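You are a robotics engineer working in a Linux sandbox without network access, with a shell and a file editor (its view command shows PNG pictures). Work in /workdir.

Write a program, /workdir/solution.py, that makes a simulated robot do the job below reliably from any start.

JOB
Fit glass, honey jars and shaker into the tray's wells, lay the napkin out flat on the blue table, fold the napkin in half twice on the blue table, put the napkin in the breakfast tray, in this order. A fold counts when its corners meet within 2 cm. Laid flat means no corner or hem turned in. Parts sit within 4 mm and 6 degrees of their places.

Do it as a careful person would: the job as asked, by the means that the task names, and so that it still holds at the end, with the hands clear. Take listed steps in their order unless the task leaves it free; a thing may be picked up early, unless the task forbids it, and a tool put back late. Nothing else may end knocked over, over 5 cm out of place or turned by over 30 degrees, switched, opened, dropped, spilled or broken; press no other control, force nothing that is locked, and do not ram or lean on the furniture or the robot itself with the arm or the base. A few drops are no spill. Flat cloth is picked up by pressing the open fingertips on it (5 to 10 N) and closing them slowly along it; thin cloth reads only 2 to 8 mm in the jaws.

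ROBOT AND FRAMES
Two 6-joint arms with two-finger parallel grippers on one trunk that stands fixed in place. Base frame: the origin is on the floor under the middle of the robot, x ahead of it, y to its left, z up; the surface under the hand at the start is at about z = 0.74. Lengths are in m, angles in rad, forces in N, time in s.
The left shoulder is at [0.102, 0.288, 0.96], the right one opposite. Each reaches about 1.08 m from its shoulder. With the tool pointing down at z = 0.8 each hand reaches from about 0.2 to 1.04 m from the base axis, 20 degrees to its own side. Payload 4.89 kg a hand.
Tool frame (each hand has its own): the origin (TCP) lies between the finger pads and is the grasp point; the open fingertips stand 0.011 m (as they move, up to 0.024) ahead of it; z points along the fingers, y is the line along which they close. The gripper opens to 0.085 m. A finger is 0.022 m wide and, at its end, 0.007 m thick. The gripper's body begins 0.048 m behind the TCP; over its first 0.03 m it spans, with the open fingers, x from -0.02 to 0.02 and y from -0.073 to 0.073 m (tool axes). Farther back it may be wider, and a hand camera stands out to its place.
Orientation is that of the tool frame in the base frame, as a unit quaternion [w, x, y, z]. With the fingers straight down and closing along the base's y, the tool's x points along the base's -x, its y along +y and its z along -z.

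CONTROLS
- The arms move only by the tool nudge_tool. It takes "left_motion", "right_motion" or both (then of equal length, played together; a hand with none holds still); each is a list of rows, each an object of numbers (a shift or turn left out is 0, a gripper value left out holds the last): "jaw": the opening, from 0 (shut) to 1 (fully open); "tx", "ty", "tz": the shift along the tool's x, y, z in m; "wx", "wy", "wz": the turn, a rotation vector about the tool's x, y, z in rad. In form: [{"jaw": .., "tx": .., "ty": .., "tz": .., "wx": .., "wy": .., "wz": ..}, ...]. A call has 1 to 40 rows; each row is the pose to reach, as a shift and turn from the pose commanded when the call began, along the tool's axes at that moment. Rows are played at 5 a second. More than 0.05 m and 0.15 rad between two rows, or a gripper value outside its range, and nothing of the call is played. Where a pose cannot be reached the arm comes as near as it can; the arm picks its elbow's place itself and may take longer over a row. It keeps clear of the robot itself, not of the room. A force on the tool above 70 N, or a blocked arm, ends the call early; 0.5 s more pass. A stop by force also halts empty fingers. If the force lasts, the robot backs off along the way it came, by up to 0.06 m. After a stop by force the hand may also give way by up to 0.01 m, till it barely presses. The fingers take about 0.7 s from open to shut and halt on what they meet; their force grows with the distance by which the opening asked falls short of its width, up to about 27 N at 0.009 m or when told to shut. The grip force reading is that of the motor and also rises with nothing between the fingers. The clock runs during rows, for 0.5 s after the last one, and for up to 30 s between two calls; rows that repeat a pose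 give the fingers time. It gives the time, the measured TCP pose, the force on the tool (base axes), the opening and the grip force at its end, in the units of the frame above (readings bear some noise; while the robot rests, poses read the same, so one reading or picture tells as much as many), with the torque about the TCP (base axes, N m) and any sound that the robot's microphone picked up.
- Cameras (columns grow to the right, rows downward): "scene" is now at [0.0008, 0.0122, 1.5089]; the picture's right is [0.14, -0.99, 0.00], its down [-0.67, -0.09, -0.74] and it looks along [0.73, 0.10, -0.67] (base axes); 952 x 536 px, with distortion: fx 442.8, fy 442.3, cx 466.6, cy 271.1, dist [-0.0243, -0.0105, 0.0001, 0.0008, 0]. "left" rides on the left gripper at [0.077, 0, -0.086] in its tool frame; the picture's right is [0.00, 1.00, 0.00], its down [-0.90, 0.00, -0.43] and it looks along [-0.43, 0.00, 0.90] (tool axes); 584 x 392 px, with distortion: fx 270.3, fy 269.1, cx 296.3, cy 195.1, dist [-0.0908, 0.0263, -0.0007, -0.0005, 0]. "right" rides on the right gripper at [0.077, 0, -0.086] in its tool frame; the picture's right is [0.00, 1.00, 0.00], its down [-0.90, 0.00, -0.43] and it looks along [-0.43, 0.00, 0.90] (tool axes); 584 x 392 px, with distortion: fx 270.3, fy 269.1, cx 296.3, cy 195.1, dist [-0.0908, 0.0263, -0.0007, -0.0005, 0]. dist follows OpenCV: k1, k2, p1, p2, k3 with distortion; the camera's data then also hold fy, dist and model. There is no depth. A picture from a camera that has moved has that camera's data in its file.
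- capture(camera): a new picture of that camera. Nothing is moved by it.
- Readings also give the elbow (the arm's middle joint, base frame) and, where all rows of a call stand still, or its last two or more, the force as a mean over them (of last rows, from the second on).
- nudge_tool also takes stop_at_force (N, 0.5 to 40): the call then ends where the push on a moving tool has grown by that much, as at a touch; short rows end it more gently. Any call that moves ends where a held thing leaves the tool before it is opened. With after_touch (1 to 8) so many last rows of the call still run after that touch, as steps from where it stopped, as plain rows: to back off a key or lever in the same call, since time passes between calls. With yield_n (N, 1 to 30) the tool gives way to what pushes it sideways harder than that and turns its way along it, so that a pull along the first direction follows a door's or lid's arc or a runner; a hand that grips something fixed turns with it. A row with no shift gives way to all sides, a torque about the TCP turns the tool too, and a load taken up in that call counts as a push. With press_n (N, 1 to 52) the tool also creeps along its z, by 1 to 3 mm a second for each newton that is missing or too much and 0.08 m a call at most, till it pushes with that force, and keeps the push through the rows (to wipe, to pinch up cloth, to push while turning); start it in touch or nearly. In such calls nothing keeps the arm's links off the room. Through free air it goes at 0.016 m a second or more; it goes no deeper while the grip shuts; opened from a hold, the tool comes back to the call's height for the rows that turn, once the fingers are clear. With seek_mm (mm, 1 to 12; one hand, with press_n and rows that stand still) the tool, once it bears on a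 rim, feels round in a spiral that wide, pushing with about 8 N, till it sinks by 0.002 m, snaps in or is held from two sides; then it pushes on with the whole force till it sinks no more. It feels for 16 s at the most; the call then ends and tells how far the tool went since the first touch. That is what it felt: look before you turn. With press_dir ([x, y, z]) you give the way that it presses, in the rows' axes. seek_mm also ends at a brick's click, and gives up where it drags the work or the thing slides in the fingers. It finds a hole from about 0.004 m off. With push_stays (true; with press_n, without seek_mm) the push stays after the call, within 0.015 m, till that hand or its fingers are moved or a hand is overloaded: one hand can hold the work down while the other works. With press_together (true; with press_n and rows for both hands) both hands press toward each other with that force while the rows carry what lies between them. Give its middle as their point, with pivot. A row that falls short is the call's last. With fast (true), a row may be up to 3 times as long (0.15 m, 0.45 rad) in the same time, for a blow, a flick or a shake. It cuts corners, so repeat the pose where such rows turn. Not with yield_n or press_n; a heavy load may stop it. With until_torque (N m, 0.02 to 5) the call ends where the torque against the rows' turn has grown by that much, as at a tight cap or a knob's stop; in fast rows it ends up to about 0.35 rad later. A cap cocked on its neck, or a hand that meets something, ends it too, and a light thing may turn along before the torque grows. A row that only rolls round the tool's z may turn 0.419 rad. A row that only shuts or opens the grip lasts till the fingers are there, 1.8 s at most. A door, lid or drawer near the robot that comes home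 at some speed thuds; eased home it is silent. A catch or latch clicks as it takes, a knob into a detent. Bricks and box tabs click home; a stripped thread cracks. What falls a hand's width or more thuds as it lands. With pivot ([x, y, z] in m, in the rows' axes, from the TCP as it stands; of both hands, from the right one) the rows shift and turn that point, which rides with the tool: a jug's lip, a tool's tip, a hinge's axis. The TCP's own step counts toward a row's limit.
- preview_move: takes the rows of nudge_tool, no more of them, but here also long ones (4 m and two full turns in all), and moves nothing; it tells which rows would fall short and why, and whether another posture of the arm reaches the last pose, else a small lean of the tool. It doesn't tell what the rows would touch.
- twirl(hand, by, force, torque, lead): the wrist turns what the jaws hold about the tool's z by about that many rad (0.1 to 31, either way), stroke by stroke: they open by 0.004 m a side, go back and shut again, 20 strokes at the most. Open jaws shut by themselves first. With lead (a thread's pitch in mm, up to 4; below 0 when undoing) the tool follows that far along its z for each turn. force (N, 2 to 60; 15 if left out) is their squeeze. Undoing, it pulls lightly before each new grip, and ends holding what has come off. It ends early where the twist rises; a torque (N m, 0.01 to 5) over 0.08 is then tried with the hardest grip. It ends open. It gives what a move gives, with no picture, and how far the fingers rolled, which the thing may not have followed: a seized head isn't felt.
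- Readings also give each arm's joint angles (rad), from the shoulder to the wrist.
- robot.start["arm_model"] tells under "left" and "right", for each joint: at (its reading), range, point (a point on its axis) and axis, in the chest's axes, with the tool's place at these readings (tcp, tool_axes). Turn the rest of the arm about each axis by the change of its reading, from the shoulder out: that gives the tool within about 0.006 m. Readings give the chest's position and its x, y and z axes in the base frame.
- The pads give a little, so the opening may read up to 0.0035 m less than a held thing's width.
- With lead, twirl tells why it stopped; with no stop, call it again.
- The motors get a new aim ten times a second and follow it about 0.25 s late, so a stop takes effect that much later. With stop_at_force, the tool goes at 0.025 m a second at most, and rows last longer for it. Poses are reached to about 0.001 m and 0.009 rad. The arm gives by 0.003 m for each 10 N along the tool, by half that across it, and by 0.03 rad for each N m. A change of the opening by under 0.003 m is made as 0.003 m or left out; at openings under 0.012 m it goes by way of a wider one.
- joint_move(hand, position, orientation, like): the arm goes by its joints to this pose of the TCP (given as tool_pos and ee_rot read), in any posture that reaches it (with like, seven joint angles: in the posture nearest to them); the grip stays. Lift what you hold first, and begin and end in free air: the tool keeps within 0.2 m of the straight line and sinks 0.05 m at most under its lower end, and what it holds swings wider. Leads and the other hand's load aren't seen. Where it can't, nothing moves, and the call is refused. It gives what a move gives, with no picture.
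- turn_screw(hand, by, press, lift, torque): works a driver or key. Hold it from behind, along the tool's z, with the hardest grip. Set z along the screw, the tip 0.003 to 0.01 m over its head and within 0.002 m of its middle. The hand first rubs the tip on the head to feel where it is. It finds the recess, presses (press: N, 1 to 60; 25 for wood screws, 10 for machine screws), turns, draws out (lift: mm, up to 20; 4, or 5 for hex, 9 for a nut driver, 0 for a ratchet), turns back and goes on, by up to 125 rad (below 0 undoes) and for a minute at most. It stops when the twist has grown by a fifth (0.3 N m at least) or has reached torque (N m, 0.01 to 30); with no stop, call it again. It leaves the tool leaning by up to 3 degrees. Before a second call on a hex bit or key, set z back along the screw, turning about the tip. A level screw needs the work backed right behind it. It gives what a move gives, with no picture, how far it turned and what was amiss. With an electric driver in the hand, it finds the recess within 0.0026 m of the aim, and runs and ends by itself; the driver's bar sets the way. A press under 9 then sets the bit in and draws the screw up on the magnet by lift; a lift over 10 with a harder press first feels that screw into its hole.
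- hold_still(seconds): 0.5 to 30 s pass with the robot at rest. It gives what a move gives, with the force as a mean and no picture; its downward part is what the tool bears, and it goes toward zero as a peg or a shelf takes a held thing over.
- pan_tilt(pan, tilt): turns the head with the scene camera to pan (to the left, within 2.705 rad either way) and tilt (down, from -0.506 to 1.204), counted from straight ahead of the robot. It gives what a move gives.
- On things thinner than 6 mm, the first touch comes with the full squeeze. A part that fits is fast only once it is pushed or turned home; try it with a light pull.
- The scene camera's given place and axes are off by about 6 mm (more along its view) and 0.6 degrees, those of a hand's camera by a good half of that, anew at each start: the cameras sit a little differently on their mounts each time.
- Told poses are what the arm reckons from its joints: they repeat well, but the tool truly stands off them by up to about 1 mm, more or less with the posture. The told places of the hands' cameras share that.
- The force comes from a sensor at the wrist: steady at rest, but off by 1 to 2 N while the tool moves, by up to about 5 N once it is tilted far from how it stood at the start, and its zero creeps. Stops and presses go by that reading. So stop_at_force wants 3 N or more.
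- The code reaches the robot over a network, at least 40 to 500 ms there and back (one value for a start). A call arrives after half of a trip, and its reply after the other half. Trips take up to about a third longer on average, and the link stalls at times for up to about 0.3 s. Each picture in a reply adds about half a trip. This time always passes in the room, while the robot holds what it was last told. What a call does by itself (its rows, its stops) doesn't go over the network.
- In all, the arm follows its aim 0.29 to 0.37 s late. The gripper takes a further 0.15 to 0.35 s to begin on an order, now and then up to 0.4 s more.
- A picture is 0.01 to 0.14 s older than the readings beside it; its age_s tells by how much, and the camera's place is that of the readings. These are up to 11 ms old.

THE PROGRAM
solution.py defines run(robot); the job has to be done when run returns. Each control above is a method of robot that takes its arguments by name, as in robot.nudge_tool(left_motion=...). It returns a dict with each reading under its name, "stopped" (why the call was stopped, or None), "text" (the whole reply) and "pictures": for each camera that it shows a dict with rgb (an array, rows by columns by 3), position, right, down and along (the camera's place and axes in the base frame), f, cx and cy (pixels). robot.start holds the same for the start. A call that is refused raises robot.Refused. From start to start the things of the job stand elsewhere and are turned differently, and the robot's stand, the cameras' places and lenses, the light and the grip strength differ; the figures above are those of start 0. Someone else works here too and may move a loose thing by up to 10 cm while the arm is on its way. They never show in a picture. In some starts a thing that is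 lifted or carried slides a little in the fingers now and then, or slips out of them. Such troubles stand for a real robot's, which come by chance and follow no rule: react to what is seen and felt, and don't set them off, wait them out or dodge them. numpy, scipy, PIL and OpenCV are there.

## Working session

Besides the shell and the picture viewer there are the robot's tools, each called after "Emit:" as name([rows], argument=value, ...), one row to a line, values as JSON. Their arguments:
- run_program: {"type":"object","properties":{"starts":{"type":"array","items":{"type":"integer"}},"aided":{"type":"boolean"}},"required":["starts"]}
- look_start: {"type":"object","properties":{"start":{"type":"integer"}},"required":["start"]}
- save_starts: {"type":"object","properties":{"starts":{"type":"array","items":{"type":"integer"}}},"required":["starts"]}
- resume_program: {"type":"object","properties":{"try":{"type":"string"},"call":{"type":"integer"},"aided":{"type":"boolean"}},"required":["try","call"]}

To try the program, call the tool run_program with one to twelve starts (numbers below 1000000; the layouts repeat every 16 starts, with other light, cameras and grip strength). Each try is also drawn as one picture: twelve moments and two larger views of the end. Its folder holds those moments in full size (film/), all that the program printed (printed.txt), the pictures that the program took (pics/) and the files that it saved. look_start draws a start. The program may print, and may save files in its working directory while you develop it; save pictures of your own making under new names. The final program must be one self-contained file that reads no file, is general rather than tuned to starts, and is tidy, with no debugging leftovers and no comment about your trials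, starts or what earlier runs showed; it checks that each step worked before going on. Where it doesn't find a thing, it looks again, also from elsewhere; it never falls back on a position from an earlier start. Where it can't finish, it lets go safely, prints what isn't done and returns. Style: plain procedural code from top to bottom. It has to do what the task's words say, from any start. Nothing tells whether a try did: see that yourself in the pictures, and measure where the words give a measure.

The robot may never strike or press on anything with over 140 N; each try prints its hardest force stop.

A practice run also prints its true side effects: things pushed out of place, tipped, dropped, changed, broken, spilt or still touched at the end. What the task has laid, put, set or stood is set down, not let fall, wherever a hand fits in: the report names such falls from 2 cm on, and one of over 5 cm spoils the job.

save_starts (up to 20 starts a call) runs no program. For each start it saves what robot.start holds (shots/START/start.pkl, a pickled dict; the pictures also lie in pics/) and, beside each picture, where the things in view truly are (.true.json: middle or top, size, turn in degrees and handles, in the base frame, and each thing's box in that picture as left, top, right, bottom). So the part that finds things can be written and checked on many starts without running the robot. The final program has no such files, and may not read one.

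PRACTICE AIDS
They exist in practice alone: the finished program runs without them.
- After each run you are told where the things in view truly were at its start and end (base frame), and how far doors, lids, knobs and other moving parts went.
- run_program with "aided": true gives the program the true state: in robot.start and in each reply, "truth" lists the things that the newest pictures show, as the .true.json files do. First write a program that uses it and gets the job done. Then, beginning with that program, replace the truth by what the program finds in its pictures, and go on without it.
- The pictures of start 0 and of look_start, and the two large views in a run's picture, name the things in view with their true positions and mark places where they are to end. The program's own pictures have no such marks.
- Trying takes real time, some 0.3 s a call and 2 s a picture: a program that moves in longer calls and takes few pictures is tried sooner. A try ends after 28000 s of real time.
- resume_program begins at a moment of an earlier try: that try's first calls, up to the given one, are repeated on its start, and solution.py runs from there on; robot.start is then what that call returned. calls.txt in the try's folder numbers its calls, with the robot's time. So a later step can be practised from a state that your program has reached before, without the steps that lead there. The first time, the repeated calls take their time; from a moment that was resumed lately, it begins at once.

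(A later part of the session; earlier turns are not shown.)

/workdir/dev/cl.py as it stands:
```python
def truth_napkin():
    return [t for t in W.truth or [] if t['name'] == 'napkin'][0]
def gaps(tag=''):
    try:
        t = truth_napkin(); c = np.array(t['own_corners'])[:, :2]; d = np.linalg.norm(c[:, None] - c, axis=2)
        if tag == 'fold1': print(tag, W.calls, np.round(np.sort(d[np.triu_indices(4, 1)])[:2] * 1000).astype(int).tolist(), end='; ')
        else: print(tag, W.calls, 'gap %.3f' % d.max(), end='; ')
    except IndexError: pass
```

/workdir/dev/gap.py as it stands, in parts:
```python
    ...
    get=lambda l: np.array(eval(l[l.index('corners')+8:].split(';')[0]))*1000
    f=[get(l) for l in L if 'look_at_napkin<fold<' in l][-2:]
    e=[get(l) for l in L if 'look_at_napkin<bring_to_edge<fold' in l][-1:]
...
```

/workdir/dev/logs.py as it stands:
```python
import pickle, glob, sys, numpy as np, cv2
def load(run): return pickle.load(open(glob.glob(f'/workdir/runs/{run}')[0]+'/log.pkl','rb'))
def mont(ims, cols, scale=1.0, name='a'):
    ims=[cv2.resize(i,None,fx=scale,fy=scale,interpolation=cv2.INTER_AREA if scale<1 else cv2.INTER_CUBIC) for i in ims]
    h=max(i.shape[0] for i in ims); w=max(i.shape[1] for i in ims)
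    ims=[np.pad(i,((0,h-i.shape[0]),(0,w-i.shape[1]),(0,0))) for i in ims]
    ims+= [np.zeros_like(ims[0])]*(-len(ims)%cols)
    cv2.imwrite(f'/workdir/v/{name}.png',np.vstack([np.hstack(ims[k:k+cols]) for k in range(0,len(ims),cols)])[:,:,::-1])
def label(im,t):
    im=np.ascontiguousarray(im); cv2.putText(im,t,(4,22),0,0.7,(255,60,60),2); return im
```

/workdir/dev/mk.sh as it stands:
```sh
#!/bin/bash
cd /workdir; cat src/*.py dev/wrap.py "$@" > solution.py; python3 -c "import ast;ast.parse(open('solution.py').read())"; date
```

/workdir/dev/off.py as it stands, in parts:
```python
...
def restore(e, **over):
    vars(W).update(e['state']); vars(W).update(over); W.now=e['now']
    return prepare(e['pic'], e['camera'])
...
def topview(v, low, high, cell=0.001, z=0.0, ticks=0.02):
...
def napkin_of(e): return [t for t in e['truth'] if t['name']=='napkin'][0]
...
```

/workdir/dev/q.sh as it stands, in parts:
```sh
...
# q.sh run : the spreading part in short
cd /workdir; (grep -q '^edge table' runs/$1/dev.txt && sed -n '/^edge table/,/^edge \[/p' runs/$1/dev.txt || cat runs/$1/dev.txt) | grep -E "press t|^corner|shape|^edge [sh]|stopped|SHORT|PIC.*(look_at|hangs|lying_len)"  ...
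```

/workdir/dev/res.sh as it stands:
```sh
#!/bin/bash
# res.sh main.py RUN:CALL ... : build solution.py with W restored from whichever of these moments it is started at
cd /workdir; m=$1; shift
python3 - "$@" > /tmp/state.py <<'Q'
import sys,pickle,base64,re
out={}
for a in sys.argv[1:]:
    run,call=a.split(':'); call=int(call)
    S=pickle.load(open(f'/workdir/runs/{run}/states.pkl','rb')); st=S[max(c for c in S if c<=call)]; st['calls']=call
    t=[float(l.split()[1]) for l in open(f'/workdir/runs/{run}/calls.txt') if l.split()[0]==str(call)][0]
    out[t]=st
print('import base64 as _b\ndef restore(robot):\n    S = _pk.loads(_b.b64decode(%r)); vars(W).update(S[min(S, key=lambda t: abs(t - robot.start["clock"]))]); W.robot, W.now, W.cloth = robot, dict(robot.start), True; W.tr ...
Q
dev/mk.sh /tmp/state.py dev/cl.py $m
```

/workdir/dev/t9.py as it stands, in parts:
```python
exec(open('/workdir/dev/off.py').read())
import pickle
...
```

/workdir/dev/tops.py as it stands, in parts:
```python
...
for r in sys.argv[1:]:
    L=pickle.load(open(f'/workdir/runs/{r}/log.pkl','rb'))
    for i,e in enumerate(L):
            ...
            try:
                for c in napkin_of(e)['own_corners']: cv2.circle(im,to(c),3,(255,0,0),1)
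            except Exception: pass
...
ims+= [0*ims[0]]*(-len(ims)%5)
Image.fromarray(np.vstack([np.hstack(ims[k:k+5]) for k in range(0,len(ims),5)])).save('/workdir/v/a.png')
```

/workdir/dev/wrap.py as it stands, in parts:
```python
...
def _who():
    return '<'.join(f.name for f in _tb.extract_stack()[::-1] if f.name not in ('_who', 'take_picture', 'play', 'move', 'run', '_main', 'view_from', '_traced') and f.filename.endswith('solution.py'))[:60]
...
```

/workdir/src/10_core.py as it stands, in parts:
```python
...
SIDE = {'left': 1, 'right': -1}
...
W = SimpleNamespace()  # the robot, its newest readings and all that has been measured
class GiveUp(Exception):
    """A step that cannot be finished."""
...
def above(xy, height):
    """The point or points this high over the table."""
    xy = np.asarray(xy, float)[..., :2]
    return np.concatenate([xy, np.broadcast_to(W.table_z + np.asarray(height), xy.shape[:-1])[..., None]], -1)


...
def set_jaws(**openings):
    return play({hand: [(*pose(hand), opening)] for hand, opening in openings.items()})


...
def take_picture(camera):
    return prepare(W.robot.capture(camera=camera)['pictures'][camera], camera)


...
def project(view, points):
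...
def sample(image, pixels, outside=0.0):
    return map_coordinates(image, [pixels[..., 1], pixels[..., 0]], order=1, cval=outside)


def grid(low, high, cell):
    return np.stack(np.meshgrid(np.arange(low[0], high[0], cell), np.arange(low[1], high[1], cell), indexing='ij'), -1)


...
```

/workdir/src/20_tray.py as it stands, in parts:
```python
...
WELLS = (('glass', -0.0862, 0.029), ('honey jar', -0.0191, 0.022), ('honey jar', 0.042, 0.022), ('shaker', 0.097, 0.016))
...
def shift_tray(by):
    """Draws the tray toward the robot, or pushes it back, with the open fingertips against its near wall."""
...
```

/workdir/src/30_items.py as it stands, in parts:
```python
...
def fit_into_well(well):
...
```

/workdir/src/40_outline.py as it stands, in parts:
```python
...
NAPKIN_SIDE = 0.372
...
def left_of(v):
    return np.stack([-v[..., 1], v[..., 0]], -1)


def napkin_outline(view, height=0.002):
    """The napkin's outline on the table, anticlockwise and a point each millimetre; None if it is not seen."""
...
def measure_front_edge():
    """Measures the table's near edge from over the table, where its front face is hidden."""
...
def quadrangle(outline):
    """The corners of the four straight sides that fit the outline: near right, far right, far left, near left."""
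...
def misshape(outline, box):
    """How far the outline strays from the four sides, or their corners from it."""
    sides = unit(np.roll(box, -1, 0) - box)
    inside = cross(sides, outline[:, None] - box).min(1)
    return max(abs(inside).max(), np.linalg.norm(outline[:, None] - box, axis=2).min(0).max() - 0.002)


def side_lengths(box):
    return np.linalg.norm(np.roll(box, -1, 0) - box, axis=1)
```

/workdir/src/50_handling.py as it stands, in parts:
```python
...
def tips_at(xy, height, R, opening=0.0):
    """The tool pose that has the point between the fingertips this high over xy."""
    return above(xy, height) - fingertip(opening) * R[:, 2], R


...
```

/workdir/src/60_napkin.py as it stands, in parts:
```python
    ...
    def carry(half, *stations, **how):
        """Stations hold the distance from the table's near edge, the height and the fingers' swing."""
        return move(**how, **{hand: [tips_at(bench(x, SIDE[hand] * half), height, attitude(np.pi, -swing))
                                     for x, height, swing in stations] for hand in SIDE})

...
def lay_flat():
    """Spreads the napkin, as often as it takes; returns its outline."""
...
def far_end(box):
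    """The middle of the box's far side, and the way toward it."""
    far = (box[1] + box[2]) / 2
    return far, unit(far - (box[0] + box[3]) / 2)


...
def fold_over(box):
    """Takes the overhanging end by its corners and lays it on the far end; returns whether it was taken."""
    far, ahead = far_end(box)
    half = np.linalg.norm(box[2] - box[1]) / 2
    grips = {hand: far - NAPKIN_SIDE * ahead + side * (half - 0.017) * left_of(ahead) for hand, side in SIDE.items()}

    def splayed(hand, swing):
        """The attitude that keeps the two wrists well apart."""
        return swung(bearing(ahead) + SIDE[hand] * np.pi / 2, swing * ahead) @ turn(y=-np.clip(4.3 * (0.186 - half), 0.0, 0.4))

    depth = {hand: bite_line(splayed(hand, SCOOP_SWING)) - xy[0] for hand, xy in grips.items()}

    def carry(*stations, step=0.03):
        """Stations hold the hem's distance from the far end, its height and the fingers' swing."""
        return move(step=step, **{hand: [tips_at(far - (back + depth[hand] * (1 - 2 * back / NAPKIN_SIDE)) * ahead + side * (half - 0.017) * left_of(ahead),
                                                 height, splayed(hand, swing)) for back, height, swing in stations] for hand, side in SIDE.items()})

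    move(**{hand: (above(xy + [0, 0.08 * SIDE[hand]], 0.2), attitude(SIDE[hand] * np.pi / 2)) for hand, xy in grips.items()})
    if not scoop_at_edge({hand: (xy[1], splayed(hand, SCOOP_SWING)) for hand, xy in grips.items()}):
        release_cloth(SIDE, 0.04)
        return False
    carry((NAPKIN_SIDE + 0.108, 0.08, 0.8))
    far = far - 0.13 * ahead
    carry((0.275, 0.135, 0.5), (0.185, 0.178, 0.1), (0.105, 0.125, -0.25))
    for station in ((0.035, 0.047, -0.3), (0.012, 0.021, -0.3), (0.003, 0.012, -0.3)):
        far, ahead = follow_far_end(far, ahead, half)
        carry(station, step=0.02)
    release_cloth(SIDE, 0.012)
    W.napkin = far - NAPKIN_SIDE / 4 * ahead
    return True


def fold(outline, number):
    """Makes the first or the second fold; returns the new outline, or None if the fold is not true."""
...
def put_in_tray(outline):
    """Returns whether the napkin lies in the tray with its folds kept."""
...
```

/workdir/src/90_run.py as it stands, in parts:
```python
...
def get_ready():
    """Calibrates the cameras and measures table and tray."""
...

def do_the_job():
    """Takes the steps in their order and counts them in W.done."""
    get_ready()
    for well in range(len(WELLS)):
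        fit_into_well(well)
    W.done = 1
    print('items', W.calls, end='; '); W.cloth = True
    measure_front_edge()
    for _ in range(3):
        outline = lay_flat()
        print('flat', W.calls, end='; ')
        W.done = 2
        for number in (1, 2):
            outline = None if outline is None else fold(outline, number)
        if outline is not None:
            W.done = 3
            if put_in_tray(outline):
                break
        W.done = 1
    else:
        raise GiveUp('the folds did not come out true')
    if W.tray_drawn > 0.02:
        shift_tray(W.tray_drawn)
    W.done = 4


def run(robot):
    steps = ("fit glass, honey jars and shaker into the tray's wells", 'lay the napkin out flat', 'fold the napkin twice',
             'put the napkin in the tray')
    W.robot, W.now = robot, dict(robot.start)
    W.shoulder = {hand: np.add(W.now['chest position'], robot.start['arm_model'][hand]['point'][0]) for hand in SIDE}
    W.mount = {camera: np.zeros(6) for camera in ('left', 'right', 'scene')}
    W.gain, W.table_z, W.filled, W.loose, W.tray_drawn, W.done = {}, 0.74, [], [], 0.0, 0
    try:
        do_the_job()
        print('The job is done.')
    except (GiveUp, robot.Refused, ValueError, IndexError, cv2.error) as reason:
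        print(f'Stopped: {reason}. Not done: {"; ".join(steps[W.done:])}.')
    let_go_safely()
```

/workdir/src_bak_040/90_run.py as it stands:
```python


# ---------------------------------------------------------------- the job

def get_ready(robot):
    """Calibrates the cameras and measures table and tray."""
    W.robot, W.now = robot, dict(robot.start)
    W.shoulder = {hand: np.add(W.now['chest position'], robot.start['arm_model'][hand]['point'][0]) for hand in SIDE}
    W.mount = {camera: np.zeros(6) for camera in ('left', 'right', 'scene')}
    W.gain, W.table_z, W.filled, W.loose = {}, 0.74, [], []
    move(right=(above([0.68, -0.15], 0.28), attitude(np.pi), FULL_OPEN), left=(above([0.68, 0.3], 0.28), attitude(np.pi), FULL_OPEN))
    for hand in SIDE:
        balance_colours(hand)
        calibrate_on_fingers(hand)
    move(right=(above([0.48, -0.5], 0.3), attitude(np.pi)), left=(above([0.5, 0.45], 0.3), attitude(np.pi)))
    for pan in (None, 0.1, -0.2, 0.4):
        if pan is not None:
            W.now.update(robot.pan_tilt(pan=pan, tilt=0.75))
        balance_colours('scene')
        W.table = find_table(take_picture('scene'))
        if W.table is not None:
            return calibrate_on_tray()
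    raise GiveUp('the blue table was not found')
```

```bash
cd /workdir && grep -n "kept honey jar None" -B4 -A3 runs/051_start25/dev.txt | cut -c1-200 | head -9; cat > dev/f2.py <<'Q'
exec(open('/workdir/dev/off.py').read())
import pickle
from PIL import Image
ims=[]
for r in sys.argv[1:]:
    L=pickle.load(open(f'/workdir/runs/{r}/log.pkl','rb'))
    e=[e for e in L if e['tag'].startswith('look_at_napkin<fold')][-1]
    v=restore(e); c=np.array(napkin_of(e)['own_corners'])[:,:2].mean(0)
    im,to=topview(v,(c[0]-0.205,c[1]-0.02),(c[0]+0.0201,c[1]+0.2101),cell=0.0007,ticks=0)
    for c in napkin_of(e)['own_corners']: cv2.circle(im,to(c),2,(255,0,0),1)
    cv2.putText(im,r[-2:],(3,14),0,0.5,(255,255,255)); ims.append(im[:320,:328])
Image.fromarray(np.vstack([np.hstack(ims[k:k+4]) for k in range(0,len(ims),4)])).save('/workdir/v/a.png')
Q
python3 dev/f2.py 041_start22 051_start26 051_start27 051_start29 051_start32 051_start34 051_start35 051_start36
```

```text
53-[50] PIC 23 left carry_to_tray<fit_into_well<do_the_job break [0.835, 0.414] z 0.74; juice [0.954, 0.325] z 0.746; honey [0.802, 0.249] z 0.749; honey [0.925, 0.145] z 0.74; salt  [0.882, 0.056] z 
54-edge kept honey jar [-0.0001, -0.0001, -0.0] 0.15950000286102295
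55-[51] nudge 9 carry_to_tray t 57.6  l [0.8748, 0.3928, 0.8379] w 0.041 
56-[52] PIC 24 left carry_to_tray<fit_into_well<do_the_job break [0.835, 0.414] z 0.74; juice [0.954, 0.325] z 0.746; honey [0.873, 0.394] z 0.767 TILT 7; honey [0.925, 0.145] z 0.74; salt  [0.882, 0.
57:edge kept honey jar None 0.04780000075697899
58-[53] nudge 18 lower_foot t 60.2 {'stop_at_force': 5} l [0.8757, 0.393, 0.816] w 0.041 stopped in row 9 (left hand): the force on the tool changed by as much as was asked; the commanded pose now li
59-[54] nudge 1 set_jaws t 62.0  l [0.8757, 0.393, 0.816] w 0.0471 
60-[55] nudge 2 let_go t 63.1  l [0.875, 0.3929, 0.8803] w 0.0471 
```

View /workdir/v/a.png

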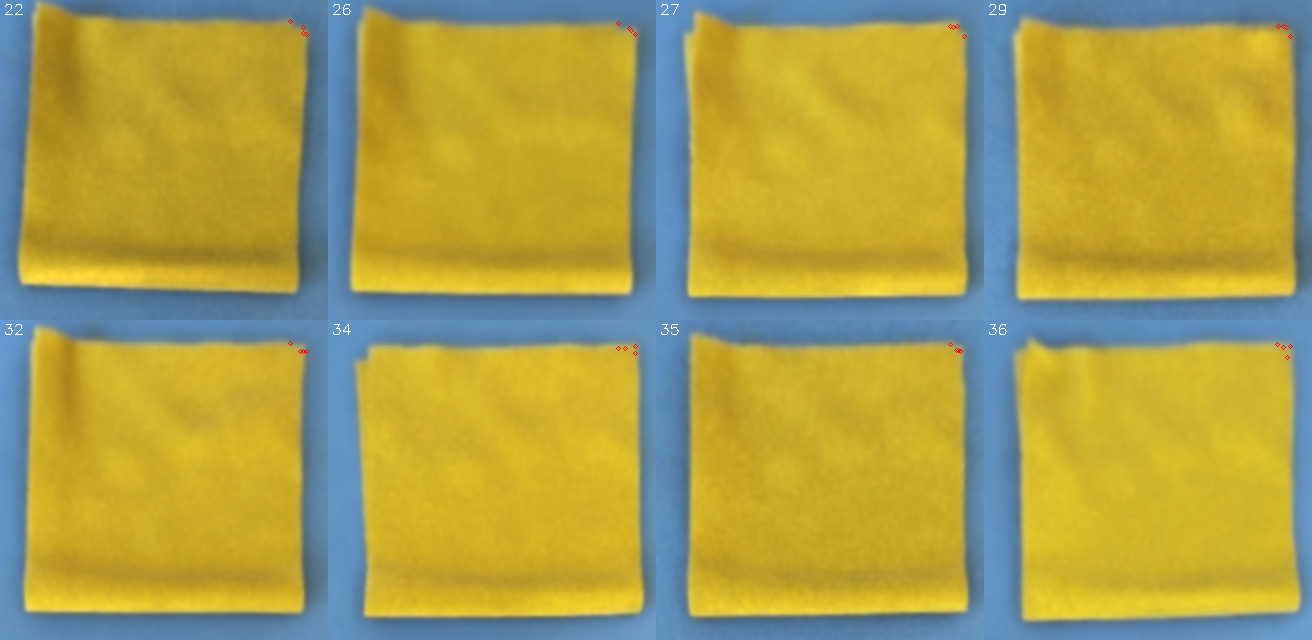

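```bash
cd /workdir && python3 - <<'Q'
p='src/60_napkin.py'; s=open(p).read()
old=s[s.index("    def carry(*stations, step=0.03):\n        \"\"\"Stations hold the hem's distance"):s.index("    move(**{hand: (above(xy + [0, 0.08")]
new='''    def carry(*stations, step=0.03):
        """Stations hold the hem's distance from the far end, its height and the fingers' swing."""
        def place(hand, back):
            inside = depth[hand] * (1 - 2 * back / NAPKIN_SIDE)
            return far - (back + inside) * ahead + (SIDE[hand] * (half - 0.017) + allowance) * left_of(ahead)

        return move(step=step, **{hand: [tips_at(place(hand, back), height, splayed(hand, swing)) for back, height, swing in stations]
                                  for hand in SIDE})

'''
s=s.replace(old,new)
s=s.replace('''    half = np.linalg.norm(box[2] - box[1]) / 2
    grips =''','''    half = np.linalg.norm(box[2] - box[1]) / 2
    allowance = 0.004 * (half < 0.375 * NAPKIN_SIDE)  # doubled cloth settles toward its open side
    grips =''')
s=s.replace("(0.012, 0.021, -0.3), (0.003, 0.012, -0.3))","(0.011, 0.021, -0.3), (0.001, 0.012, -0.3))")
open(p,'w').write(s)
p='src/90_run.py'; s=open(p).read()
old=s[s.index("def do_the_job"):s.index("def run(robot)")]
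new='''def set_napkin():
    """Spreads and folds the napkin and lays it in the tray; begins again if the folds are not true."""
    for _ in range(3):
        W.done = 1
        outline = lay_flat()
        print('flat', W.calls, end='; ')
        W.done = 2
        for number in (1, 2):
            outline = None if outline is None else fold(outline, number)
        if outline is not None:
            W.done = 3
            if put_in_tray(outline):
                return
    W.done = 2
    raise GiveUp('the folds did not come out true')


def do_the_job():
    """Takes the steps in their order and counts them in W.done."""
    get_ready()
    for well in range(len(WELLS)):
        fit_into_well(well)
    W.done = 1
    print('items', W.calls, end='; '); W.cloth = True
    measure_front_edge()
    set_napkin()
    W.done = 4
    if W.tray_drawn > 0.02:
        shift_tray(W.tray_drawn)


'''
s=s.replace(old,new)
s=s.replace("""             'put the napkin in the tray')""","""             'put the napkin in the tray', 'leave the tray in its place')""")
open(p,'w').write(s)
Q
cat > dev/c11.py <<'Q'
# forced mishaps: MODE by start clock
def _main(robot):
    global follow_far_end, move
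    restore(robot); napkin_outline(take_picture('scene'))
    mode = MODES[min(MODES, key=lambda t: abs(t - robot.start['clock']))]; print(mode, end=': ')
    real_follow, real_move, n = follow_far_end, move, [0, 0]
    def follow_far_end(far, ahead, half):
        n[0] += 1; k = int(mode[-1])
        f, a = real_follow(far, ahead, half)
        if mode.startswith('short') and n[0] in (3 * k - 1, 3 * k): f = f - 0.03 * a + 0.015 * left_of(a)
        if mode.startswith('late') and n[0] == 3 * k - 2: set_jaws(left=0.02)
        return f, a
    def move(**kw):
        r = real_move(**kw); who = _who()
        if mode.startswith('early') and who.startswith('carry<fold_over'):
            n[1] += 1
            if n[1] == 1 + 5 * (int(mode[-1]) - 1): set_jaws(right=0.02)
        if mode.startswith('tray') and who.startswith('draw_into_tray'):
            n[1] += 1
            if n[1] == 2: set_jaws(left=0.02)
        return r
    set_napkin()
Q
python3 - <<'Q'
import re
for st in (27,28,29,31,33,35,36):
    L=[l for l in open(f'/workdir/runs/051_start{st}/dev.txt') if 'PIC' in l and 'look_at_napkin<lay_flat' in l]
    c=int(re.match(r'\[(\d+)',L[-1]).group(1)); t=[l.split()[1] for l in open(f'/workdir/runs/051_start{st}/calls.txt') if l.split()[0]==str(c)][0]
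    print(st,c,t)
Q
```

```text
27 139 222.3
28 140 223.4
29 137 219.4
31 140 221.4
33 146 238.8
35 148 293.5
36 137 203.6
```

```bash
cd /workdir && (echo "MODES={222.3:'short1',223.4:'short2',219.4:'late1',221.4:'late2',238.8:'early1',293.5:'early2',203.6:'tray1'}"; cat dev/c11.py) > /tmp/c11.py && dev/res.sh /tmp/c11.py 051_start27:139 051_start28:140 051_start29:137 051_start31:140 051_start33:146 051_start35:148 051_start36:137
```

```text
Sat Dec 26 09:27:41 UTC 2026
```

Emit:
resume_program(try="051_start27", call=139, aided=true)

```text
start 27: the program ran to its end; ended at 359 s after 73 calls; force stops 0; side effects: none; picture: runs/053_start27/film.png
truly, at the start (base frame, m): breakfast tray middle [0.807, 0.425, 0.755], turned -180.0 degrees; juice glass middle [0.916, 0.215, 0.783], turned -68.0 degrees; honey jar middle [0.751, 0.196, 0.77], turned -76.0 degrees; honey jar middle [0.927, 0.135, 0.77], turned -78.0 degrees; salt shaker middle [0.861, 0.067, 0.773], turned -66.0 degrees; napkin middle [0.823, -0.12, 0.759], its own corners [[0.855, -0.084, 0.74], [0.915, -0.179, 0.743], [0.846, -0.227, 0.741], [0.706, -0.003, 0.742]], 25% lying open; blue table top [0.89, 0.1, 0.74], turned 0.0 degrees; breakfast tray top [0.769, 0.424, 0.746], turned -180.0 degrees
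truly, at the end (base frame, m): breakfast tray middle [0.807, 0.425, 0.755], turned -180.0 degrees; juice glass middle [0.929, 0.339, 0.789], turned -60.0 degrees; honey jar middle [0.928, 0.406, 0.776], turned -111.0 degrees; honey jar middle [0.928, 0.467, 0.776], turned -110.0 degrees; salt shaker middle [0.926, 0.523, 0.779], turned 32.0 degrees; napkin middle [0.769, 0.429, 0.749], its own corners [[0.665, 0.344, 0.747], [0.677, 0.338, 0.747], [0.686, 0.345, 0.748], [0.695, 0.332, 0.748]], 27% lying open; blue table top [0.89, 0.1, 0.74], turned 0.0 degrees; breakfast tray top [0.769, 0.424, 0.746], turned -180.0 degrees
truly, parts that move: back right burner knob turns from 0 (shut) to 180 (open) degrees: 0 at the start, 0 to 0 on the way, 0 at the end
short1: flat 142; fold1 166 [17, 36]; fold2 190 gap 0.034; tray 212 gap 0.032;
```

Emit:
resume_program(try="051_start28", call=140, aided=true)

```text
start 28: the program ran to its end; ended at 1270 s after 480 calls; force stops 1, the hardest at 70 N; side effects: none; picture: runs/054_start28/film.png
truly, at the start (base frame, m): breakfast tray middle [0.855, 0.424, 0.755], turned -179.0 degrees; juice glass middle [0.898, 0.229, 0.783], turned -100.0 degrees; honey jar middle [0.807, 0.215, 0.77], turned -91.0 degrees; honey jar middle [0.904, 0.089, 0.77], turned -142.0 degrees; salt shaker middle [0.784, 0.147, 0.773], turned -65.0 degrees; napkin middle [0.823, -0.12, 0.759], its own corners [[0.855, -0.084, 0.74], [0.915, -0.179, 0.743], [0.846, -0.227, 0.741], [0.706, -0.003, 0.742]], 25% lying open; blue table top [0.89, 0.1, 0.74], turned 0.0 degrees; breakfast tray top [0.817, 0.423, 0.746], turned -179.0 degrees; burner grate middle [0.684, 0.877, 0.965], turned 0.0 degrees
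truly, at the end (base frame, m): breakfast tray middle [0.791, 0.348, 0.755], turned -169.0 degrees; juice glass middle [0.927, 0.286, 0.789], turned -84.0 degrees; honey jar middle [0.913, 0.351, 0.776], turned -98.0 degrees; honey jar middle [0.902, 0.413, 0.776], turned -58.0 degrees; salt shaker middle [0.891, 0.467, 0.779], turned 31.0 degrees; napkin middle [0.719, 0.007, 0.733], its own corners [[0.89, 0.199, 0.741], [0.9, -0.173, 0.741], [0.6, -0.175, 0.674], [0.599, 0.179, 0.667]], 81% lying open; blue table top [0.89, 0.1, 0.74], turned 0.0 degrees
truly, parts that move: back right burner knob turns from 0 (shut) to 180 (open) degrees: 0 at the start, 0 to 0 on the way, 0 at the end
short2: flat 143; fold1 167 [4, 4]; fold2 191 gap 0.021; tray 213 gap 0.022; tray 240 gap 0.071; GIVEUP the napkin could not be spread out
```

Emit:
resume_program(try="051_start29", call=137, aided=true)

```text
start 29: the program ran to its end; ended at 374 s after 82 calls; force stops 0; side effects: none; picture: runs/055_start29/film.png
truly, at the start (base frame, m): breakfast tray middle [0.82, 0.413, 0.755], turned -176.0 degrees; juice glass middle [0.926, 0.216, 0.783], turned -89.0 degrees; honey jar middle [0.819, 0.229, 0.77], turned -86.0 degrees; honey jar middle [0.906, 0.118, 0.77], turned -108.0 degrees; salt shaker middle [0.758, 0.17, 0.773], turned -61.0 degrees; napkin middle [0.823, -0.12, 0.759], its own corners [[0.855, -0.084, 0.74], [0.915, -0.179, 0.743], [0.846, -0.227, 0.741], [0.706, -0.003, 0.742]], 25% lying open; blue table top [0.89, 0.1, 0.74], turned 0.0 degrees; breakfast tray top [0.782, 0.41, 0.746], turned -176.0 degrees
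truly, at the end (base frame, m): breakfast tray middle [0.82, 0.413, 0.755], turned -176.0 degrees; juice glass middle [0.947, 0.334, 0.789], turned -84.0 degrees; honey jar middle [0.941, 0.4, 0.776], turned -81.0 degrees; honey jar middle [0.937, 0.461, 0.776], turned -137.0 degrees; salt shaker middle [0.934, 0.518, 0.779], turned 25.0 degrees; napkin middle [0.781, 0.413, 0.751], its own corners [[0.711, 0.301, 0.747], [0.697, 0.315, 0.749], [0.704, 0.302, 0.747], [0.787, 0.343, 0.748]], 25% lying open; blue table top [0.89, 0.1, 0.74], turned 0.0 degrees; breakfast tray top [0.782, 0.41, 0.746], turned -176.0 degrees
truly, parts that move: back right burner knob turns from 0 (shut) to 180 (open) degrees: 0 at the start, 0 to 0 on the way, 0 at the end
late1: flat 140; fold1 165 [6, 97]; fold2 189 gap 0.095; tray 211 gap 0.094; tray 219 gap 0.094;
```

Emit:
resume_program(try="051_start31", call=140, aided=true)

```text
start 31: the program ran to its end; ended at 1014 s after 380 calls; force stops 0; side effects: none; picture: runs/056_start31/film.png
truly, at the start (base frame, m): breakfast tray middle [0.835, 0.431, 0.755], turned 179.0 degrees; juice glass middle [0.932, 0.21, 0.783], turned -94.0 degrees; honey jar middle [0.818, 0.206, 0.77], turned -85.0 degrees; honey jar middle [0.895, 0.095, 0.77], turned -102.0 degrees; salt shaker middle [0.829, 0.111, 0.773], turned -97.0 degrees; napkin middle [0.823, -0.12, 0.759], its own corners [[0.855, -0.084, 0.74], [0.915, -0.179, 0.743], [0.846, -0.227, 0.741], [0.706, -0.003, 0.742]], 25% lying open; blue table top [0.89, 0.1, 0.74], turned 0.0 degrees; breakfast tray top [0.797, 0.432, 0.746], turned 179.0 degrees
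truly, at the end (base frame, m): breakfast tray middle [0.835, 0.431, 0.755], turned 179.0 degrees; juice glass middle [0.955, 0.343, 0.789], turned -89.0 degrees; honey jar middle [0.955, 0.412, 0.776], turned -130.0 degrees; honey jar middle [0.957, 0.472, 0.776], turned -28.0 degrees; salt shaker middle [0.957, 0.527, 0.779], turned -6.0 degrees; napkin middle [0.795, 0.43, 0.748], its own corners [[0.705, 0.345, 0.751], [0.71, 0.338, 0.749], [0.7, 0.341, 0.751], [0.703, 0.342, 0.747]], 27% lying open; blue table top [0.89, 0.1, 0.74], turned 0.0 degrees; breakfast tray top [0.797, 0.432, 0.746], turned 179.0 degrees
truly, parts that move: back right burner knob turns from 0 (shut) to 180 (open) degrees: 0 at the start, 0 to 0 on the way, 0 at the end
late2: flat 143; fold1 167 [1, 3]; fold2 192 gap 0.006; flat 450; fold1 474 [1, 4]; fold2 498 gap 0.012; tray 520 gap 0.010;
```

Emit:
resume_program(try="051_start33", call=146, aided=true)

```text
start 33: the program ran to its end; ended at 294 s after 28 calls; force stops 0; side effects: none; picture: runs/057_start33/film.png
truly, at the start (base frame, m): breakfast tray middle [0.824, 0.42, 0.755], turned -180.0 degrees; juice glass middle [0.888, 0.234, 0.783], turned -92.0 degrees; honey jar middle [0.807, 0.241, 0.77], turned -82.0 degrees; honey jar middle [0.872, 0.114, 0.77], turned -109.0 degrees; salt shaker middle [0.797, 0.173, 0.773], turned -79.0 degrees; napkin middle [0.823, -0.12, 0.759], its own corners [[0.855, -0.084, 0.74], [0.915, -0.179, 0.743], [0.846, -0.227, 0.741], [0.706, -0.003, 0.742]], 25% lying open; blue table top [0.89, 0.1, 0.74], turned 0.0 degrees; breakfast tray top [0.786, 0.42, 0.746], turned -180.0 degrees
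truly, at the end (base frame, m): breakfast tray middle [0.879, 0.401, 0.755], turned 180.0 degrees; juice glass middle [1.0, 0.315, 0.789], turned -86.0 degrees; honey jar middle [1.0, 0.381, 0.776], turned -105.0 degrees; honey jar middle [1.0, 0.442, 0.776], turned -143.0 degrees; salt shaker middle [1.0, 0.498, 0.779], turned -62.0 degrees; napkin middle [0.765, 0.004, 0.74], its own corners [[0.95, 0.192, 0.742], [0.949, -0.18, 0.741], [0.584, -0.187, 0.732], [0.581, 0.186, 0.734]], 97% lying open; blue table top [0.89, 0.1, 0.74], turned 0.0 degrees; breakfast tray top [0.841, 0.402, 0.746], turned 180.0 degrees
truly, parts that move: back right burner knob turns from 0 (shut) to 180 (open) degrees: 0 at the start, 0 to 0 on the way, 0 at the end
early1: flat 149; GIVEUP the napkin could not be brought to the table's edge
```

Emit:
resume_program(try="051_start35", call=148, aided=true)

```text
start 35: the program ran to its end; ended at 457 s after 74 calls; force stops 0; side effects: none; picture: runs/058_start35/film.png
truly, at the start (base frame, m): breakfast tray middle [0.87, 0.425, 0.755], turned 179.0 degrees; juice glass middle [0.891, 0.237, 0.783], turned -89.0 degrees; honey jar middle [0.82, 0.222, 0.77], turned -90.0 degrees; honey jar middle [0.905, 0.093, 0.77], turned -81.0 degrees; salt shaker middle [0.785, 0.137, 0.773], turned -116.0 degrees; napkin middle [0.823, -0.12, 0.759], its own corners [[0.855, -0.084, 0.74], [0.915, -0.179, 0.743], [0.846, -0.227, 0.741], [0.706, -0.003, 0.742]], 25% lying open; blue table top [0.89, 0.1, 0.74], turned 0.0 degrees; breakfast tray top [0.832, 0.425, 0.746], turned 179.0 degrees
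truly, at the end (base frame, m): breakfast tray middle [0.947, 0.445, 0.755], turned 179.0 degrees; juice glass middle [1.068, 0.358, 0.789], turned -83.0 degrees; honey jar middle [1.068, 0.425, 0.776], turned -107.0 degrees; honey jar middle [1.069, 0.486, 0.776], turned -63.0 degrees; salt shaker middle [1.068, 0.542, 0.779], turned -87.0 degrees; napkin middle [0.915, 0.452, 0.75], its own corners [[0.809, 0.359, 0.747], [0.985, 0.504, 0.754], [0.958, 0.431, 0.75], [0.811, 0.357, 0.747]], 26% lying open; blue table top [0.89, 0.1, 0.74], turned 0.0 degrees; breakfast tray top [0.909, 0.446, 0.746], turned 179.0 degrees
early2: flat 151; fold1 175 [2, 5]; fold2 200 gap 0.234; tray 222 gap 0.228;
```

Emit:
resume_program(try="051_start36", call=137, aided=true)

```text
start 36: the program ran to its end; ended at 391 s after 106 calls; force stops 0; side effects: none; picture: runs/059_start36/film.png
truly, at the start (base frame, m): breakfast tray middle [0.84, 0.429, 0.755], turned -178.0 degrees; juice glass middle [0.951, 0.233, 0.783], turned -87.0 degrees; honey jar middle [0.777, 0.243, 0.77], turned -84.0 degrees; honey jar middle [0.871, 0.222, 0.77], turned -117.0 degrees; salt shaker middle [0.913, 0.113, 0.773], turned -59.0 degrees; napkin middle [0.823, -0.12, 0.759], its own corners [[0.855, -0.084, 0.74], [0.915, -0.179, 0.743], [0.846, -0.227, 0.741], [0.706, -0.003, 0.742]], 25% lying open; blue table top [0.89, 0.1, 0.74], turned 0.0 degrees; breakfast tray top [0.802, 0.427, 0.746], turned -178.0 degrees
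truly, at the end (base frame, m): breakfast tray middle [0.84, 0.429, 0.755], turned -178.0 degrees; juice glass middle [0.964, 0.347, 0.789], turned -82.0 degrees; honey jar middle [0.962, 0.413, 0.776], turned -129.0 degrees; honey jar middle [0.958, 0.476, 0.776], turned -43.0 degrees; salt shaker middle [0.956, 0.531, 0.779], turned 33.0 degrees; napkin middle [0.798, 0.438, 0.748], its own corners [[0.711, 0.524, 0.747], [0.707, 0.522, 0.749], [0.703, 0.524, 0.748], [0.705, 0.523, 0.747]], 26% lying open; blue table top [0.89, 0.1, 0.74], turned 0.0 degrees; breakfast tray top [0.802, 0.427, 0.746], turned -178.0 degrees
truly, parts that move: back right burner knob turns from 0 (shut) to 180 (open) degrees: 0 at the start, 0 to 0 on the way, 0 at the end
tray1: flat 145; fold1 169 [4, 6]; fold2 193 gap 0.006; tray 216 gap 0.006; tray 243 gap 0.008;
```

```bash
cd /workdir && grep -E "^edge|PIC|shape" runs/057_start33/dev.txt | sed -E 's/look_at_napkin<[a-z_<]*//; s/, /,/g; s/0\././g' | cut -c1-170 | tail -14; grep -h "^edge table" runs/051_start33/dev.txt; for r in 053_start27 054_start28 055_start29 056_start31 058_start35; do echo $r; grep -E "^shape|^edge tray" runs/$r/dev.txt | sed -E 's/^shape \[[^]]*\]//; s/, /,/g; s/0\././g' | head -5 | cut -c1-120; done; cat > dev/f3.py <<'Q'
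exec(open('/workdir/dev/off.py').read())
import pickle
from PIL import Image
ims=[]
for a in sys.argv[1:]:
    r,n=a.split(':')
    L=pickle.load(open(f'/workdir/runs/{r}/log.pkl','rb'))
    e=[e for e in L if e['tag'].startswith('look_at_napkin<fold')][int(n)]
    v=restore(e); c=np.array(napkin_of(e)['centre'])[:2]
    im,to=topview(v,(c[0]-0.13,c[1]-0.21),(c[0]+0.1301,c[1]+0.2101),cell=0.001,ticks=0)
    for c in napkin_of(e)['own_corners']: cv2.circle(im,to(c),2,(255,0,0),1)
    cv2.putText(im,a,(3,14),0,0.5,(255,255,255)); ims.append(im[:260,:420])
ims+= [0*ims[0]]*(-len(ims)%3)
Image.fromarray(np.vstack([np.hstack(ims[k:k+3]) for k in range(0,len(ims),3)])).save('/workdir/v/a.png')
Q
python3 dev/f3.py 053_start27:0 053_start27:1 054_start28:1 055_start29:0 055_start29:1 056_start31:1 058_start35:0 058_start35:1 054_start28:0
```

```text
[147] PIC 0 scene  napkin open 1.0 top .746 corners [[.999,.182,.742],[.993,-.187,.741],[.618,-.186,.741],[.624,.187,.741]]
[149] PIC 1 left  napkin open 1.0 top .746 corners [[.999,.182,.742],[.993,-.187,.741],[.618,-.186,.741],[.624,.187,.741]]
shape [.6166,-.1878,.9891,-.1825,.9925,.1816,.6194,.1859] [.0005,-.0078,.0011,.0017] mis .0030
edge [.6188,-.001] .0014
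[154] PIC 2 left  napkin open .96 top .75 corners [[.951,.192,.742],[.946,-.18,.741],[.579,-.178,.72],[.593,.186,.74]]
edge [.5713,.0063] .0034
[159] PIC 3 left  napkin open .97 top .746 corners [[.951,.192,.742],[.948,-.18,.741],[.58,-.185,.732],[.58,.187,.734]]
edge [.5716,.0011] .0175
[164] PIC 4 left  napkin open .97 top .746 corners [[.95,.192,.742],[.949,-.18,.741],[.583,-.187,.732],[.581,.186,.734]]
edge [.572,-.0004] .0227
[169] PIC 5 left  napkin open .97 top .746 corners [[.95,.192,.742],[.949,-.18,.741],[.584,-.187,.732],[.581,.186,.735]]
edge [.5719,-.0001] .0228
[174] PIC 6 left  napkin open .97 top .746 corners [[.95,.192,.742],[.949,-.18,.741],[.584,-.187,.732],[.581,.186,.734]]
edge table 0.6 638
053_start27
 [.0009,-.0085,.0017,-.0002] mis .0026
 [-.0101,.0048,.0106,.0056] mis .0131
 [-.0,.0168,-.0033,.0062] mis .0127
edge tray -.146 .0703 -.0924 .1074 .0407
054_start28
 [.0011,-.0071,.0009,.0018] mis .0027
 [-.0014,.0003,-.0025,.0044] mis .0040
 [-.001,.0156,.0031,.0025] mis .0157
edge tray -.2604 -.0955 -.519 -.3227 .0294
 [-.1722,-.1344,-.1514,-.1572] mis .0184
055_start29
 [.0001,-.0061,.0002,.0019] mis .0037
 [.0025,-.0039,-.0105,.0053] mis .0113
 [-.008,.0004,-.0064,.0003] mis .0080
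edge tray -.1344 .09 -.1005 .1206 .038
edge tray -.1406 .0827 -.1057 .1147 .0384
056_start31
 [.0036,-.0044,.0011,-.0012] mis .0033
 [.0025,-.0022,-.001,.006] mis .0037
 [.0216,-.0011,-.0217,.0068] mis .0203
 [-.1668,-.1876,-.208,-.1802] mis .0191
 [-.1949,-.1921,-.1521,-.1729] mis .0221
058_start35
 [.0017,-.0082,.0,-.0008] mis .0022
 [.0006,.0013,-.0041,.0021] mis .0035
 [-.0002,.007,-.0016,.0024] mis .0059
edge tray -.1403 .0675 -.0988 .1003 .0377
```

View /workdir/v/a.png

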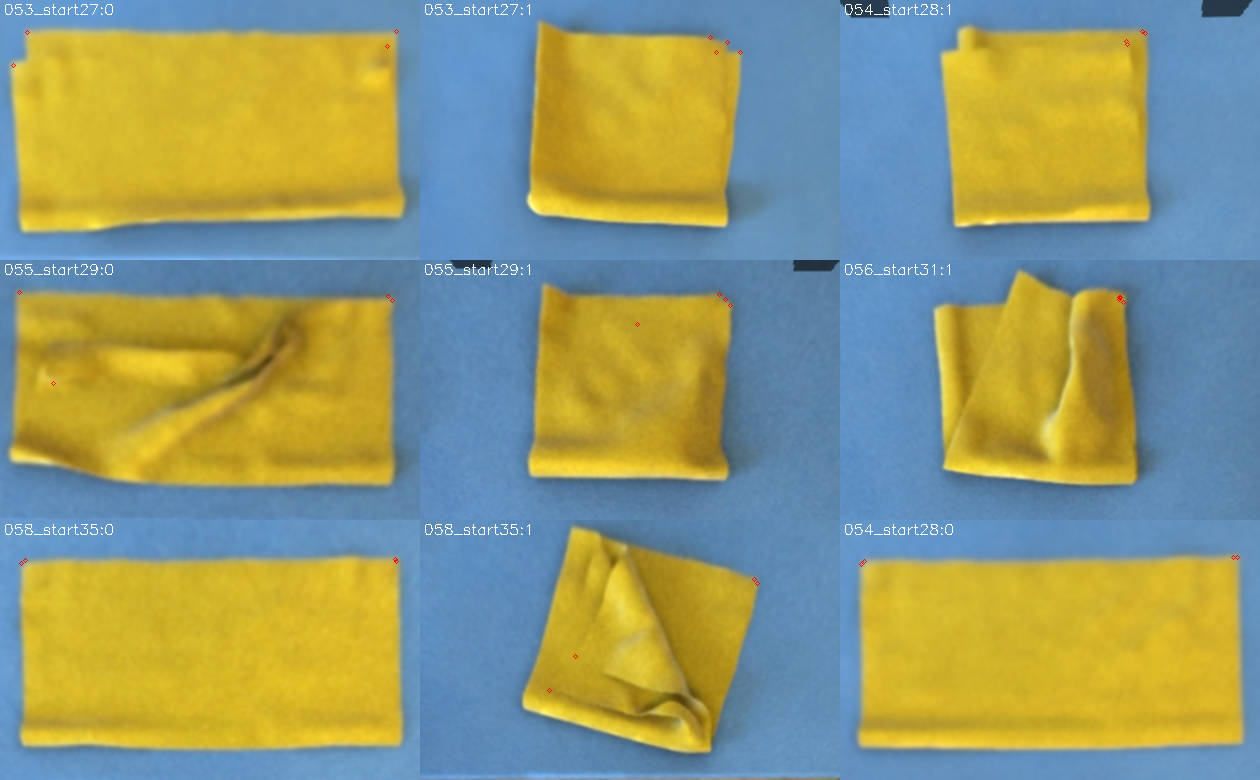

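```bash
cd /workdir && cat > dev/f4.py <<'Q'
exec(open('/workdir/dev/off.py').read())
import pickle,glob
def ridge(view,box,number):
    far,ahead=far_end(box); depth=side_lengths(box)[::2].mean(); half=side_lengths(box)[1::2].min()/2
    cells=far+grid((0.01,0.01-half),(depth-0.035,half-0.01),0.002)@np.array([-ahead,left_of(ahead)])
    sh=cv2.GaussianBlur(sample(view.colour[...,0],project(view,above(cells,0.003))),(0,0),0.8)
    g=np.hypot(*np.gradient(sh)); return g.max(), (g>0.03).sum(), (g>0.045).sum()
for d in sorted(sum((glob.glob(f'/workdir/runs/{a}*') for a in sys.argv[1:]),[])):
    L=pickle.load(open(d+'/log.pkl','rb')); out=d[-11:-8]+':'+d[-2:]
    for n,e in enumerate([e for e in L if e['tag'].startswith('look_at_napkin<fold')][:2]):
        v=restore(e); o=napkin_outline(v); b=quadrangle(o); ex=side_lengths(b)-NAPKIN_SIDE*np.array([.5,1/(n+1),.5,1/(n+1)])
        out+=' | '+' '.join('%3d'%round(x*1000) for x in ex)+' m%2d'%round(misshape(o,b)*1000)+' r %.3f %3d %3d'%ridge(v,b,n+1)
    print(out)
Q
python3 dev/f4.py 041 051 053 054 055 056 058 059; python3 - <<'Q'
import glob,re
out=[]
for d in sorted(glob.glob('/workdir/runs/041*')+glob.glob('/workdir/runs/05[13-9]*')):
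    s=''
    for l in open(d+'/dev.txt'):
        m=re.match(r'edge \[([\d.-]+), ([\d.e-]+)\] ([\d.e-]+)',l)
        if m and abs(float(m[1])-.579)<.02 and abs(float(m[3]))<.3: s+=' %d/%d'%(round((float(m[1])-.579)*1000),round(float(m[3])*1000))
        if ' fold_over t' in l or ' draw_into_tray t' in l and not s.endswith('|'): s+='|'
    out.append(s[:48])
print('; '.join(out))
Q
```

```text
041:16 |  -1   2  -3   6 m 3 r 0.018   0   0 |   3   5   2   4 m 5 r 0.020   0   0
041:17 |  -2   3  -1   4 m 3 r 0.013   0   0 |   1   3   1   4 m 4 r 0.019   0   0
041:19 |   1   1  -1   6 m 4 r 0.025   0   0 |   2   2   2   3 m 3 r 0.029   0   0
041:20 |   0   1  -3   5 m 4 r 0.022   0   0 |   2   0   3   3 m 3 r 0.023   0   0
041:21 |   1   1  -2   7 m 4 r 0.026   0   0 |   1   2   2   3 m 6 r 0.019   0   0
041:22 |   0   0  -4   4 m 4 r 0.030   2   0 |  -1   2   1   6 m 7 r 0.045  43   0
041:23 |  -2   0  -2   5 m 4 r 0.030   0   0 |   2   4   2   2 m 3 r 0.024   0   0
041:24 |   1  -2  -2   7 m 4 r 0.025   0   0 |   0   3   3   3 m 5 r 0.023   0   0
051:25 |   2   0   0   7 m 4 r 0.038  44   0 |  -2   2   3   5 m 3 r 0.031   1   0
051:26 |  -1   2  -4   4 m 5 r 0.021   0   0 |  -1   3   2   6 m 7 r 0.027   0   0
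051:27 |  -1   2  -3   2 m 4 r 0.022   0   0 |   0   5   3   4 m 7 r 0.025   0   0
051:28 |  -1   0  -3   4 m 4 r 0.020   0   0 |  -2   0   2   4 m 7 r 0.028   0   0
051:29 |  -2   1  -2   4 m 4 r 0.024   0   0 |   0   6   2   4 m 6 r 0.025   0   0
051:30 |   0   1  -3   6 m 5 r 0.022   0   0 |   0   1   2   3 m 3 r 0.031   5   0
051:31 |   3  -1  -4   6 m 4 r 0.032   4   0 |   0   1   2   5 m 3 r 0.027   0   0
051:32 |   0  -4  -3   6 m 5 r 0.024   0   0 |  -2   0   3   6 m 7 r 0.043  29   0
051:33 |   1   0  -4   5 m 4 r 0.027   0   0 |  -2   2   3   4 m 5 r 0.023   0   0
051:34 |   1  -1   0   6 m 4 r 0.015   0   0 |   0   9   1   3 m 8 r 0.019   0   0
051:35 |   0   2  -5   1 m 4 r 0.019   0   0 |  -2   2   2   6 m 7 r 0.023   0   0
051:36 |   0  -1  -3   6 m 4 r 0.016   0   0 |   0   2   2   1 m 4 r 0.020   0   0
053:27 | -10   5  11   6 m13 r 0.093  51  25 |   0  17  -3   6 m13 r 0.030   1   0
054:28 |  -1   0  -3   4 m 4 r 0.020   0   0 |  -1  16   3   2 m16 r 0.070  52  26
055:29 |   2  -4 -11   5 m11 r 0.169 2150 947 |  -8   0  -6   0 m 8 r 0.067 144  32
056:31 |   3  -2  -1   6 m 4 r 0.035  39   0 |  22  -1 -22   7 m20 r 0.147 1231 571
058:35 |   1   1  -4   2 m 4 r 0.026   0   0 |   0   7  -2   2 m 6 r 0.230 1311 818
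059:36 |   0  -2  -3   6 m 5 r 0.019   0   0 |   2   4   3   3 m 5 r 0.015   0   0
 2/-1| -4/11| 0/-3|;  2/-3| -4/9| 0/4|;  2/-2| 0/20| 2/-3|;  1/-3| -2/14| 1/7|;  0/2| 0/3| 1/5|;  2/3| -2/18| 1/-11|;  1/0| -6/15| 1/4|;  3/-17| -1/13| 1/-3|;  2/0| -3/15| 1/-5|;  0/0| -3/14| 1/-6|;  2/0| -2/6| 1/5|;  1/0| 0/38| 1/0|;  2/1| -6/9| 1/4|;  3/0| 2/9| 3/-4|;  3/-4| 4/12| 3/6|;  1/0| 0/18| 2/2|;  1/-1| -3/6| 1/1|;  3/2| -2/12| 2/3|;  1/0| -2/13| 2/-1|;  1/-1| -3/11| 0/-2|;  2/1| 0/19| 0/-1|;  1/-2| 0/15| 1/-7| 6/-20 0/2|;  2/-2| -2/31| 1/-20|;  3/-1| 6/13| 4/-2| 5/22| 2/-5|;  -8/3 -7/18 -7/23 -7/23;  2/-2| -1/11| 2/-4|;  0/2| -5/11| 0/3| 8/14 -1/-1|
```

```bash
cd /workdir && awk '/^\[19[6-9]\]|^\[2[0-4][0-9]\]|^edge/' runs/054_start28/dev.txt | sed -n '/^\[19[6-9]\]/,/^\[241\]/p' | grep -vE "come_down|rise|find_tray t|look_at_napkin t" | sed -E 's/, /,/g; s/0\././g; s/nudge //; s/napkin open//; s/<set_n.*//; s/\{.press_n[^}]*\}//' | cut -c1-150 | head -40; grep "stopped" runs/054_start28/dev.txt | grep -v "as much as was asked" | cut -c1-220; python3 - <<'Q'
import pickle
L=pickle.load(open('/workdir/runs/054_start28/log.pkl','rb')); last=None
for i,e in enumerate(L):
    for t in e['truth'] or []:
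        if t['name']=='breakfast tray' and 'centre' in t and (t['centre'],t['yaw'])!=last: last=(t['centre'],t['yaw']); print(i,e['state']['calls'],e['tag'][:30],last)
Q
```

```text
[196] PIC 18 left look_at_napkin<bring_to_edge<put_in_tray
edge [.5798,.0001] -.0072
[197] PIC 19 scene find_tray<put_in_tray
[200] PIC 20 left find_tray<put_in_tray
[201] 13 draw_into_tray t 332.1  l [.5576,-.0005,.9079] w .0853 
[202] 7 scoop_at_edge t 334.3  l [.5428,-.0002,.7415] w .0603 
[203] 10 scoop_at_edge t 337.1  l [.5871,-.0,.7763] w .0603 
[204] 8 scoop_at_edge t 34.2  l [.5741,-.0002,.7485] w .012 
[205] 1 set_jaws t 341.2  l [.5741,-.0002,.7485] w .012 
[206] 1 set_jaws t 342.6  l [.5741,-.0002,.7485] w .04 
[207] 4 release_cloth t 344.2  l [.5395,-.0001,.8705] w .04 
[208] PIC 21 scene find_tray<put_in_tray
[210] PIC 22 left find_tray<put_in_tray
[213] PIC 23 left look_at_napkin<put_in_tray
edge tray -.2604 -.0955 -.519 -.3227 .0294
edge [.6019,.0] -.0105
[215] 9 press t 36.4  l [.6301,-.0009,.7611] w .0603 
[218] PIC 24 left look_at_napkin<bring_to_edge<put_in_tray
edge [.5851,.001] -.0197
[220] 8 press t 368.0  l [.63,.0002,.7611] w .0603 
[223] PIC 25 left look_at_napkin<bring_to_edge<put_in_tray
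edge [.5791,-.0006] .0019
[224] PIC 26 scene find_tray<put_in_tray
[227] PIC 27 left find_tray<put_in_tray
[228] 13 draw_into_tray t 381.6  l [.5568,-.0013,.9112] w .0848 
[229] 7 scoop_at_edge t 383.9  l [.5421,-.0011,.7409] w .0601 
[230] 10 scoop_at_edge t 386.7  l [.5869,-.0001,.7767] w .0601 
[231] 8 scoop_at_edge t 389.1  l [.5733,-.0011,.7491] w .0032 
[232] 18 draw_into_tray t 393.6  l [.8194,.2195,.8367] w .0032 
[233] 16 draw_into_tray t 397.8  l [.8141,.5042,.7831] w .0032 
[234] 1 set_jaws t 399.0  l [.8141,.5041,.7826] w .016 
[235] 3 release_cloth t 40.4  l [.8136,.5208,.8694] w .016 
[236] PIC 28 scene find_tray<put_in_tray
[238] PIC 29 left find_tray<put_in_tray
[240] PIC 30 left look_at_napkin<put_in_tray
[259] nudge 4 come_down t 457.5  r [0.6846, 0.186, 0.7925] w 0.044 stopped in row 4 (right hand): the force on the tool passed its limit at 70 N (the readings are from after the
0 141  ([0.855, 0.424, 0.755], -179.0)
34 258 take_corner<<genexpr><take_cor ([0.787, 0.344, 0.755], -167.0)
37 277 look_at_napkin<lay_flat<set_na ([0.788, 0.335, 0.755], -166.0)
48 326 take_corner<<genexpr><take_cor ([0.788, 0.338, 0.755], -167.0)
52 350 look_at_napkin<lay_flat<set_na ([0.791, 0.348, 0.755], -169.0)
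```

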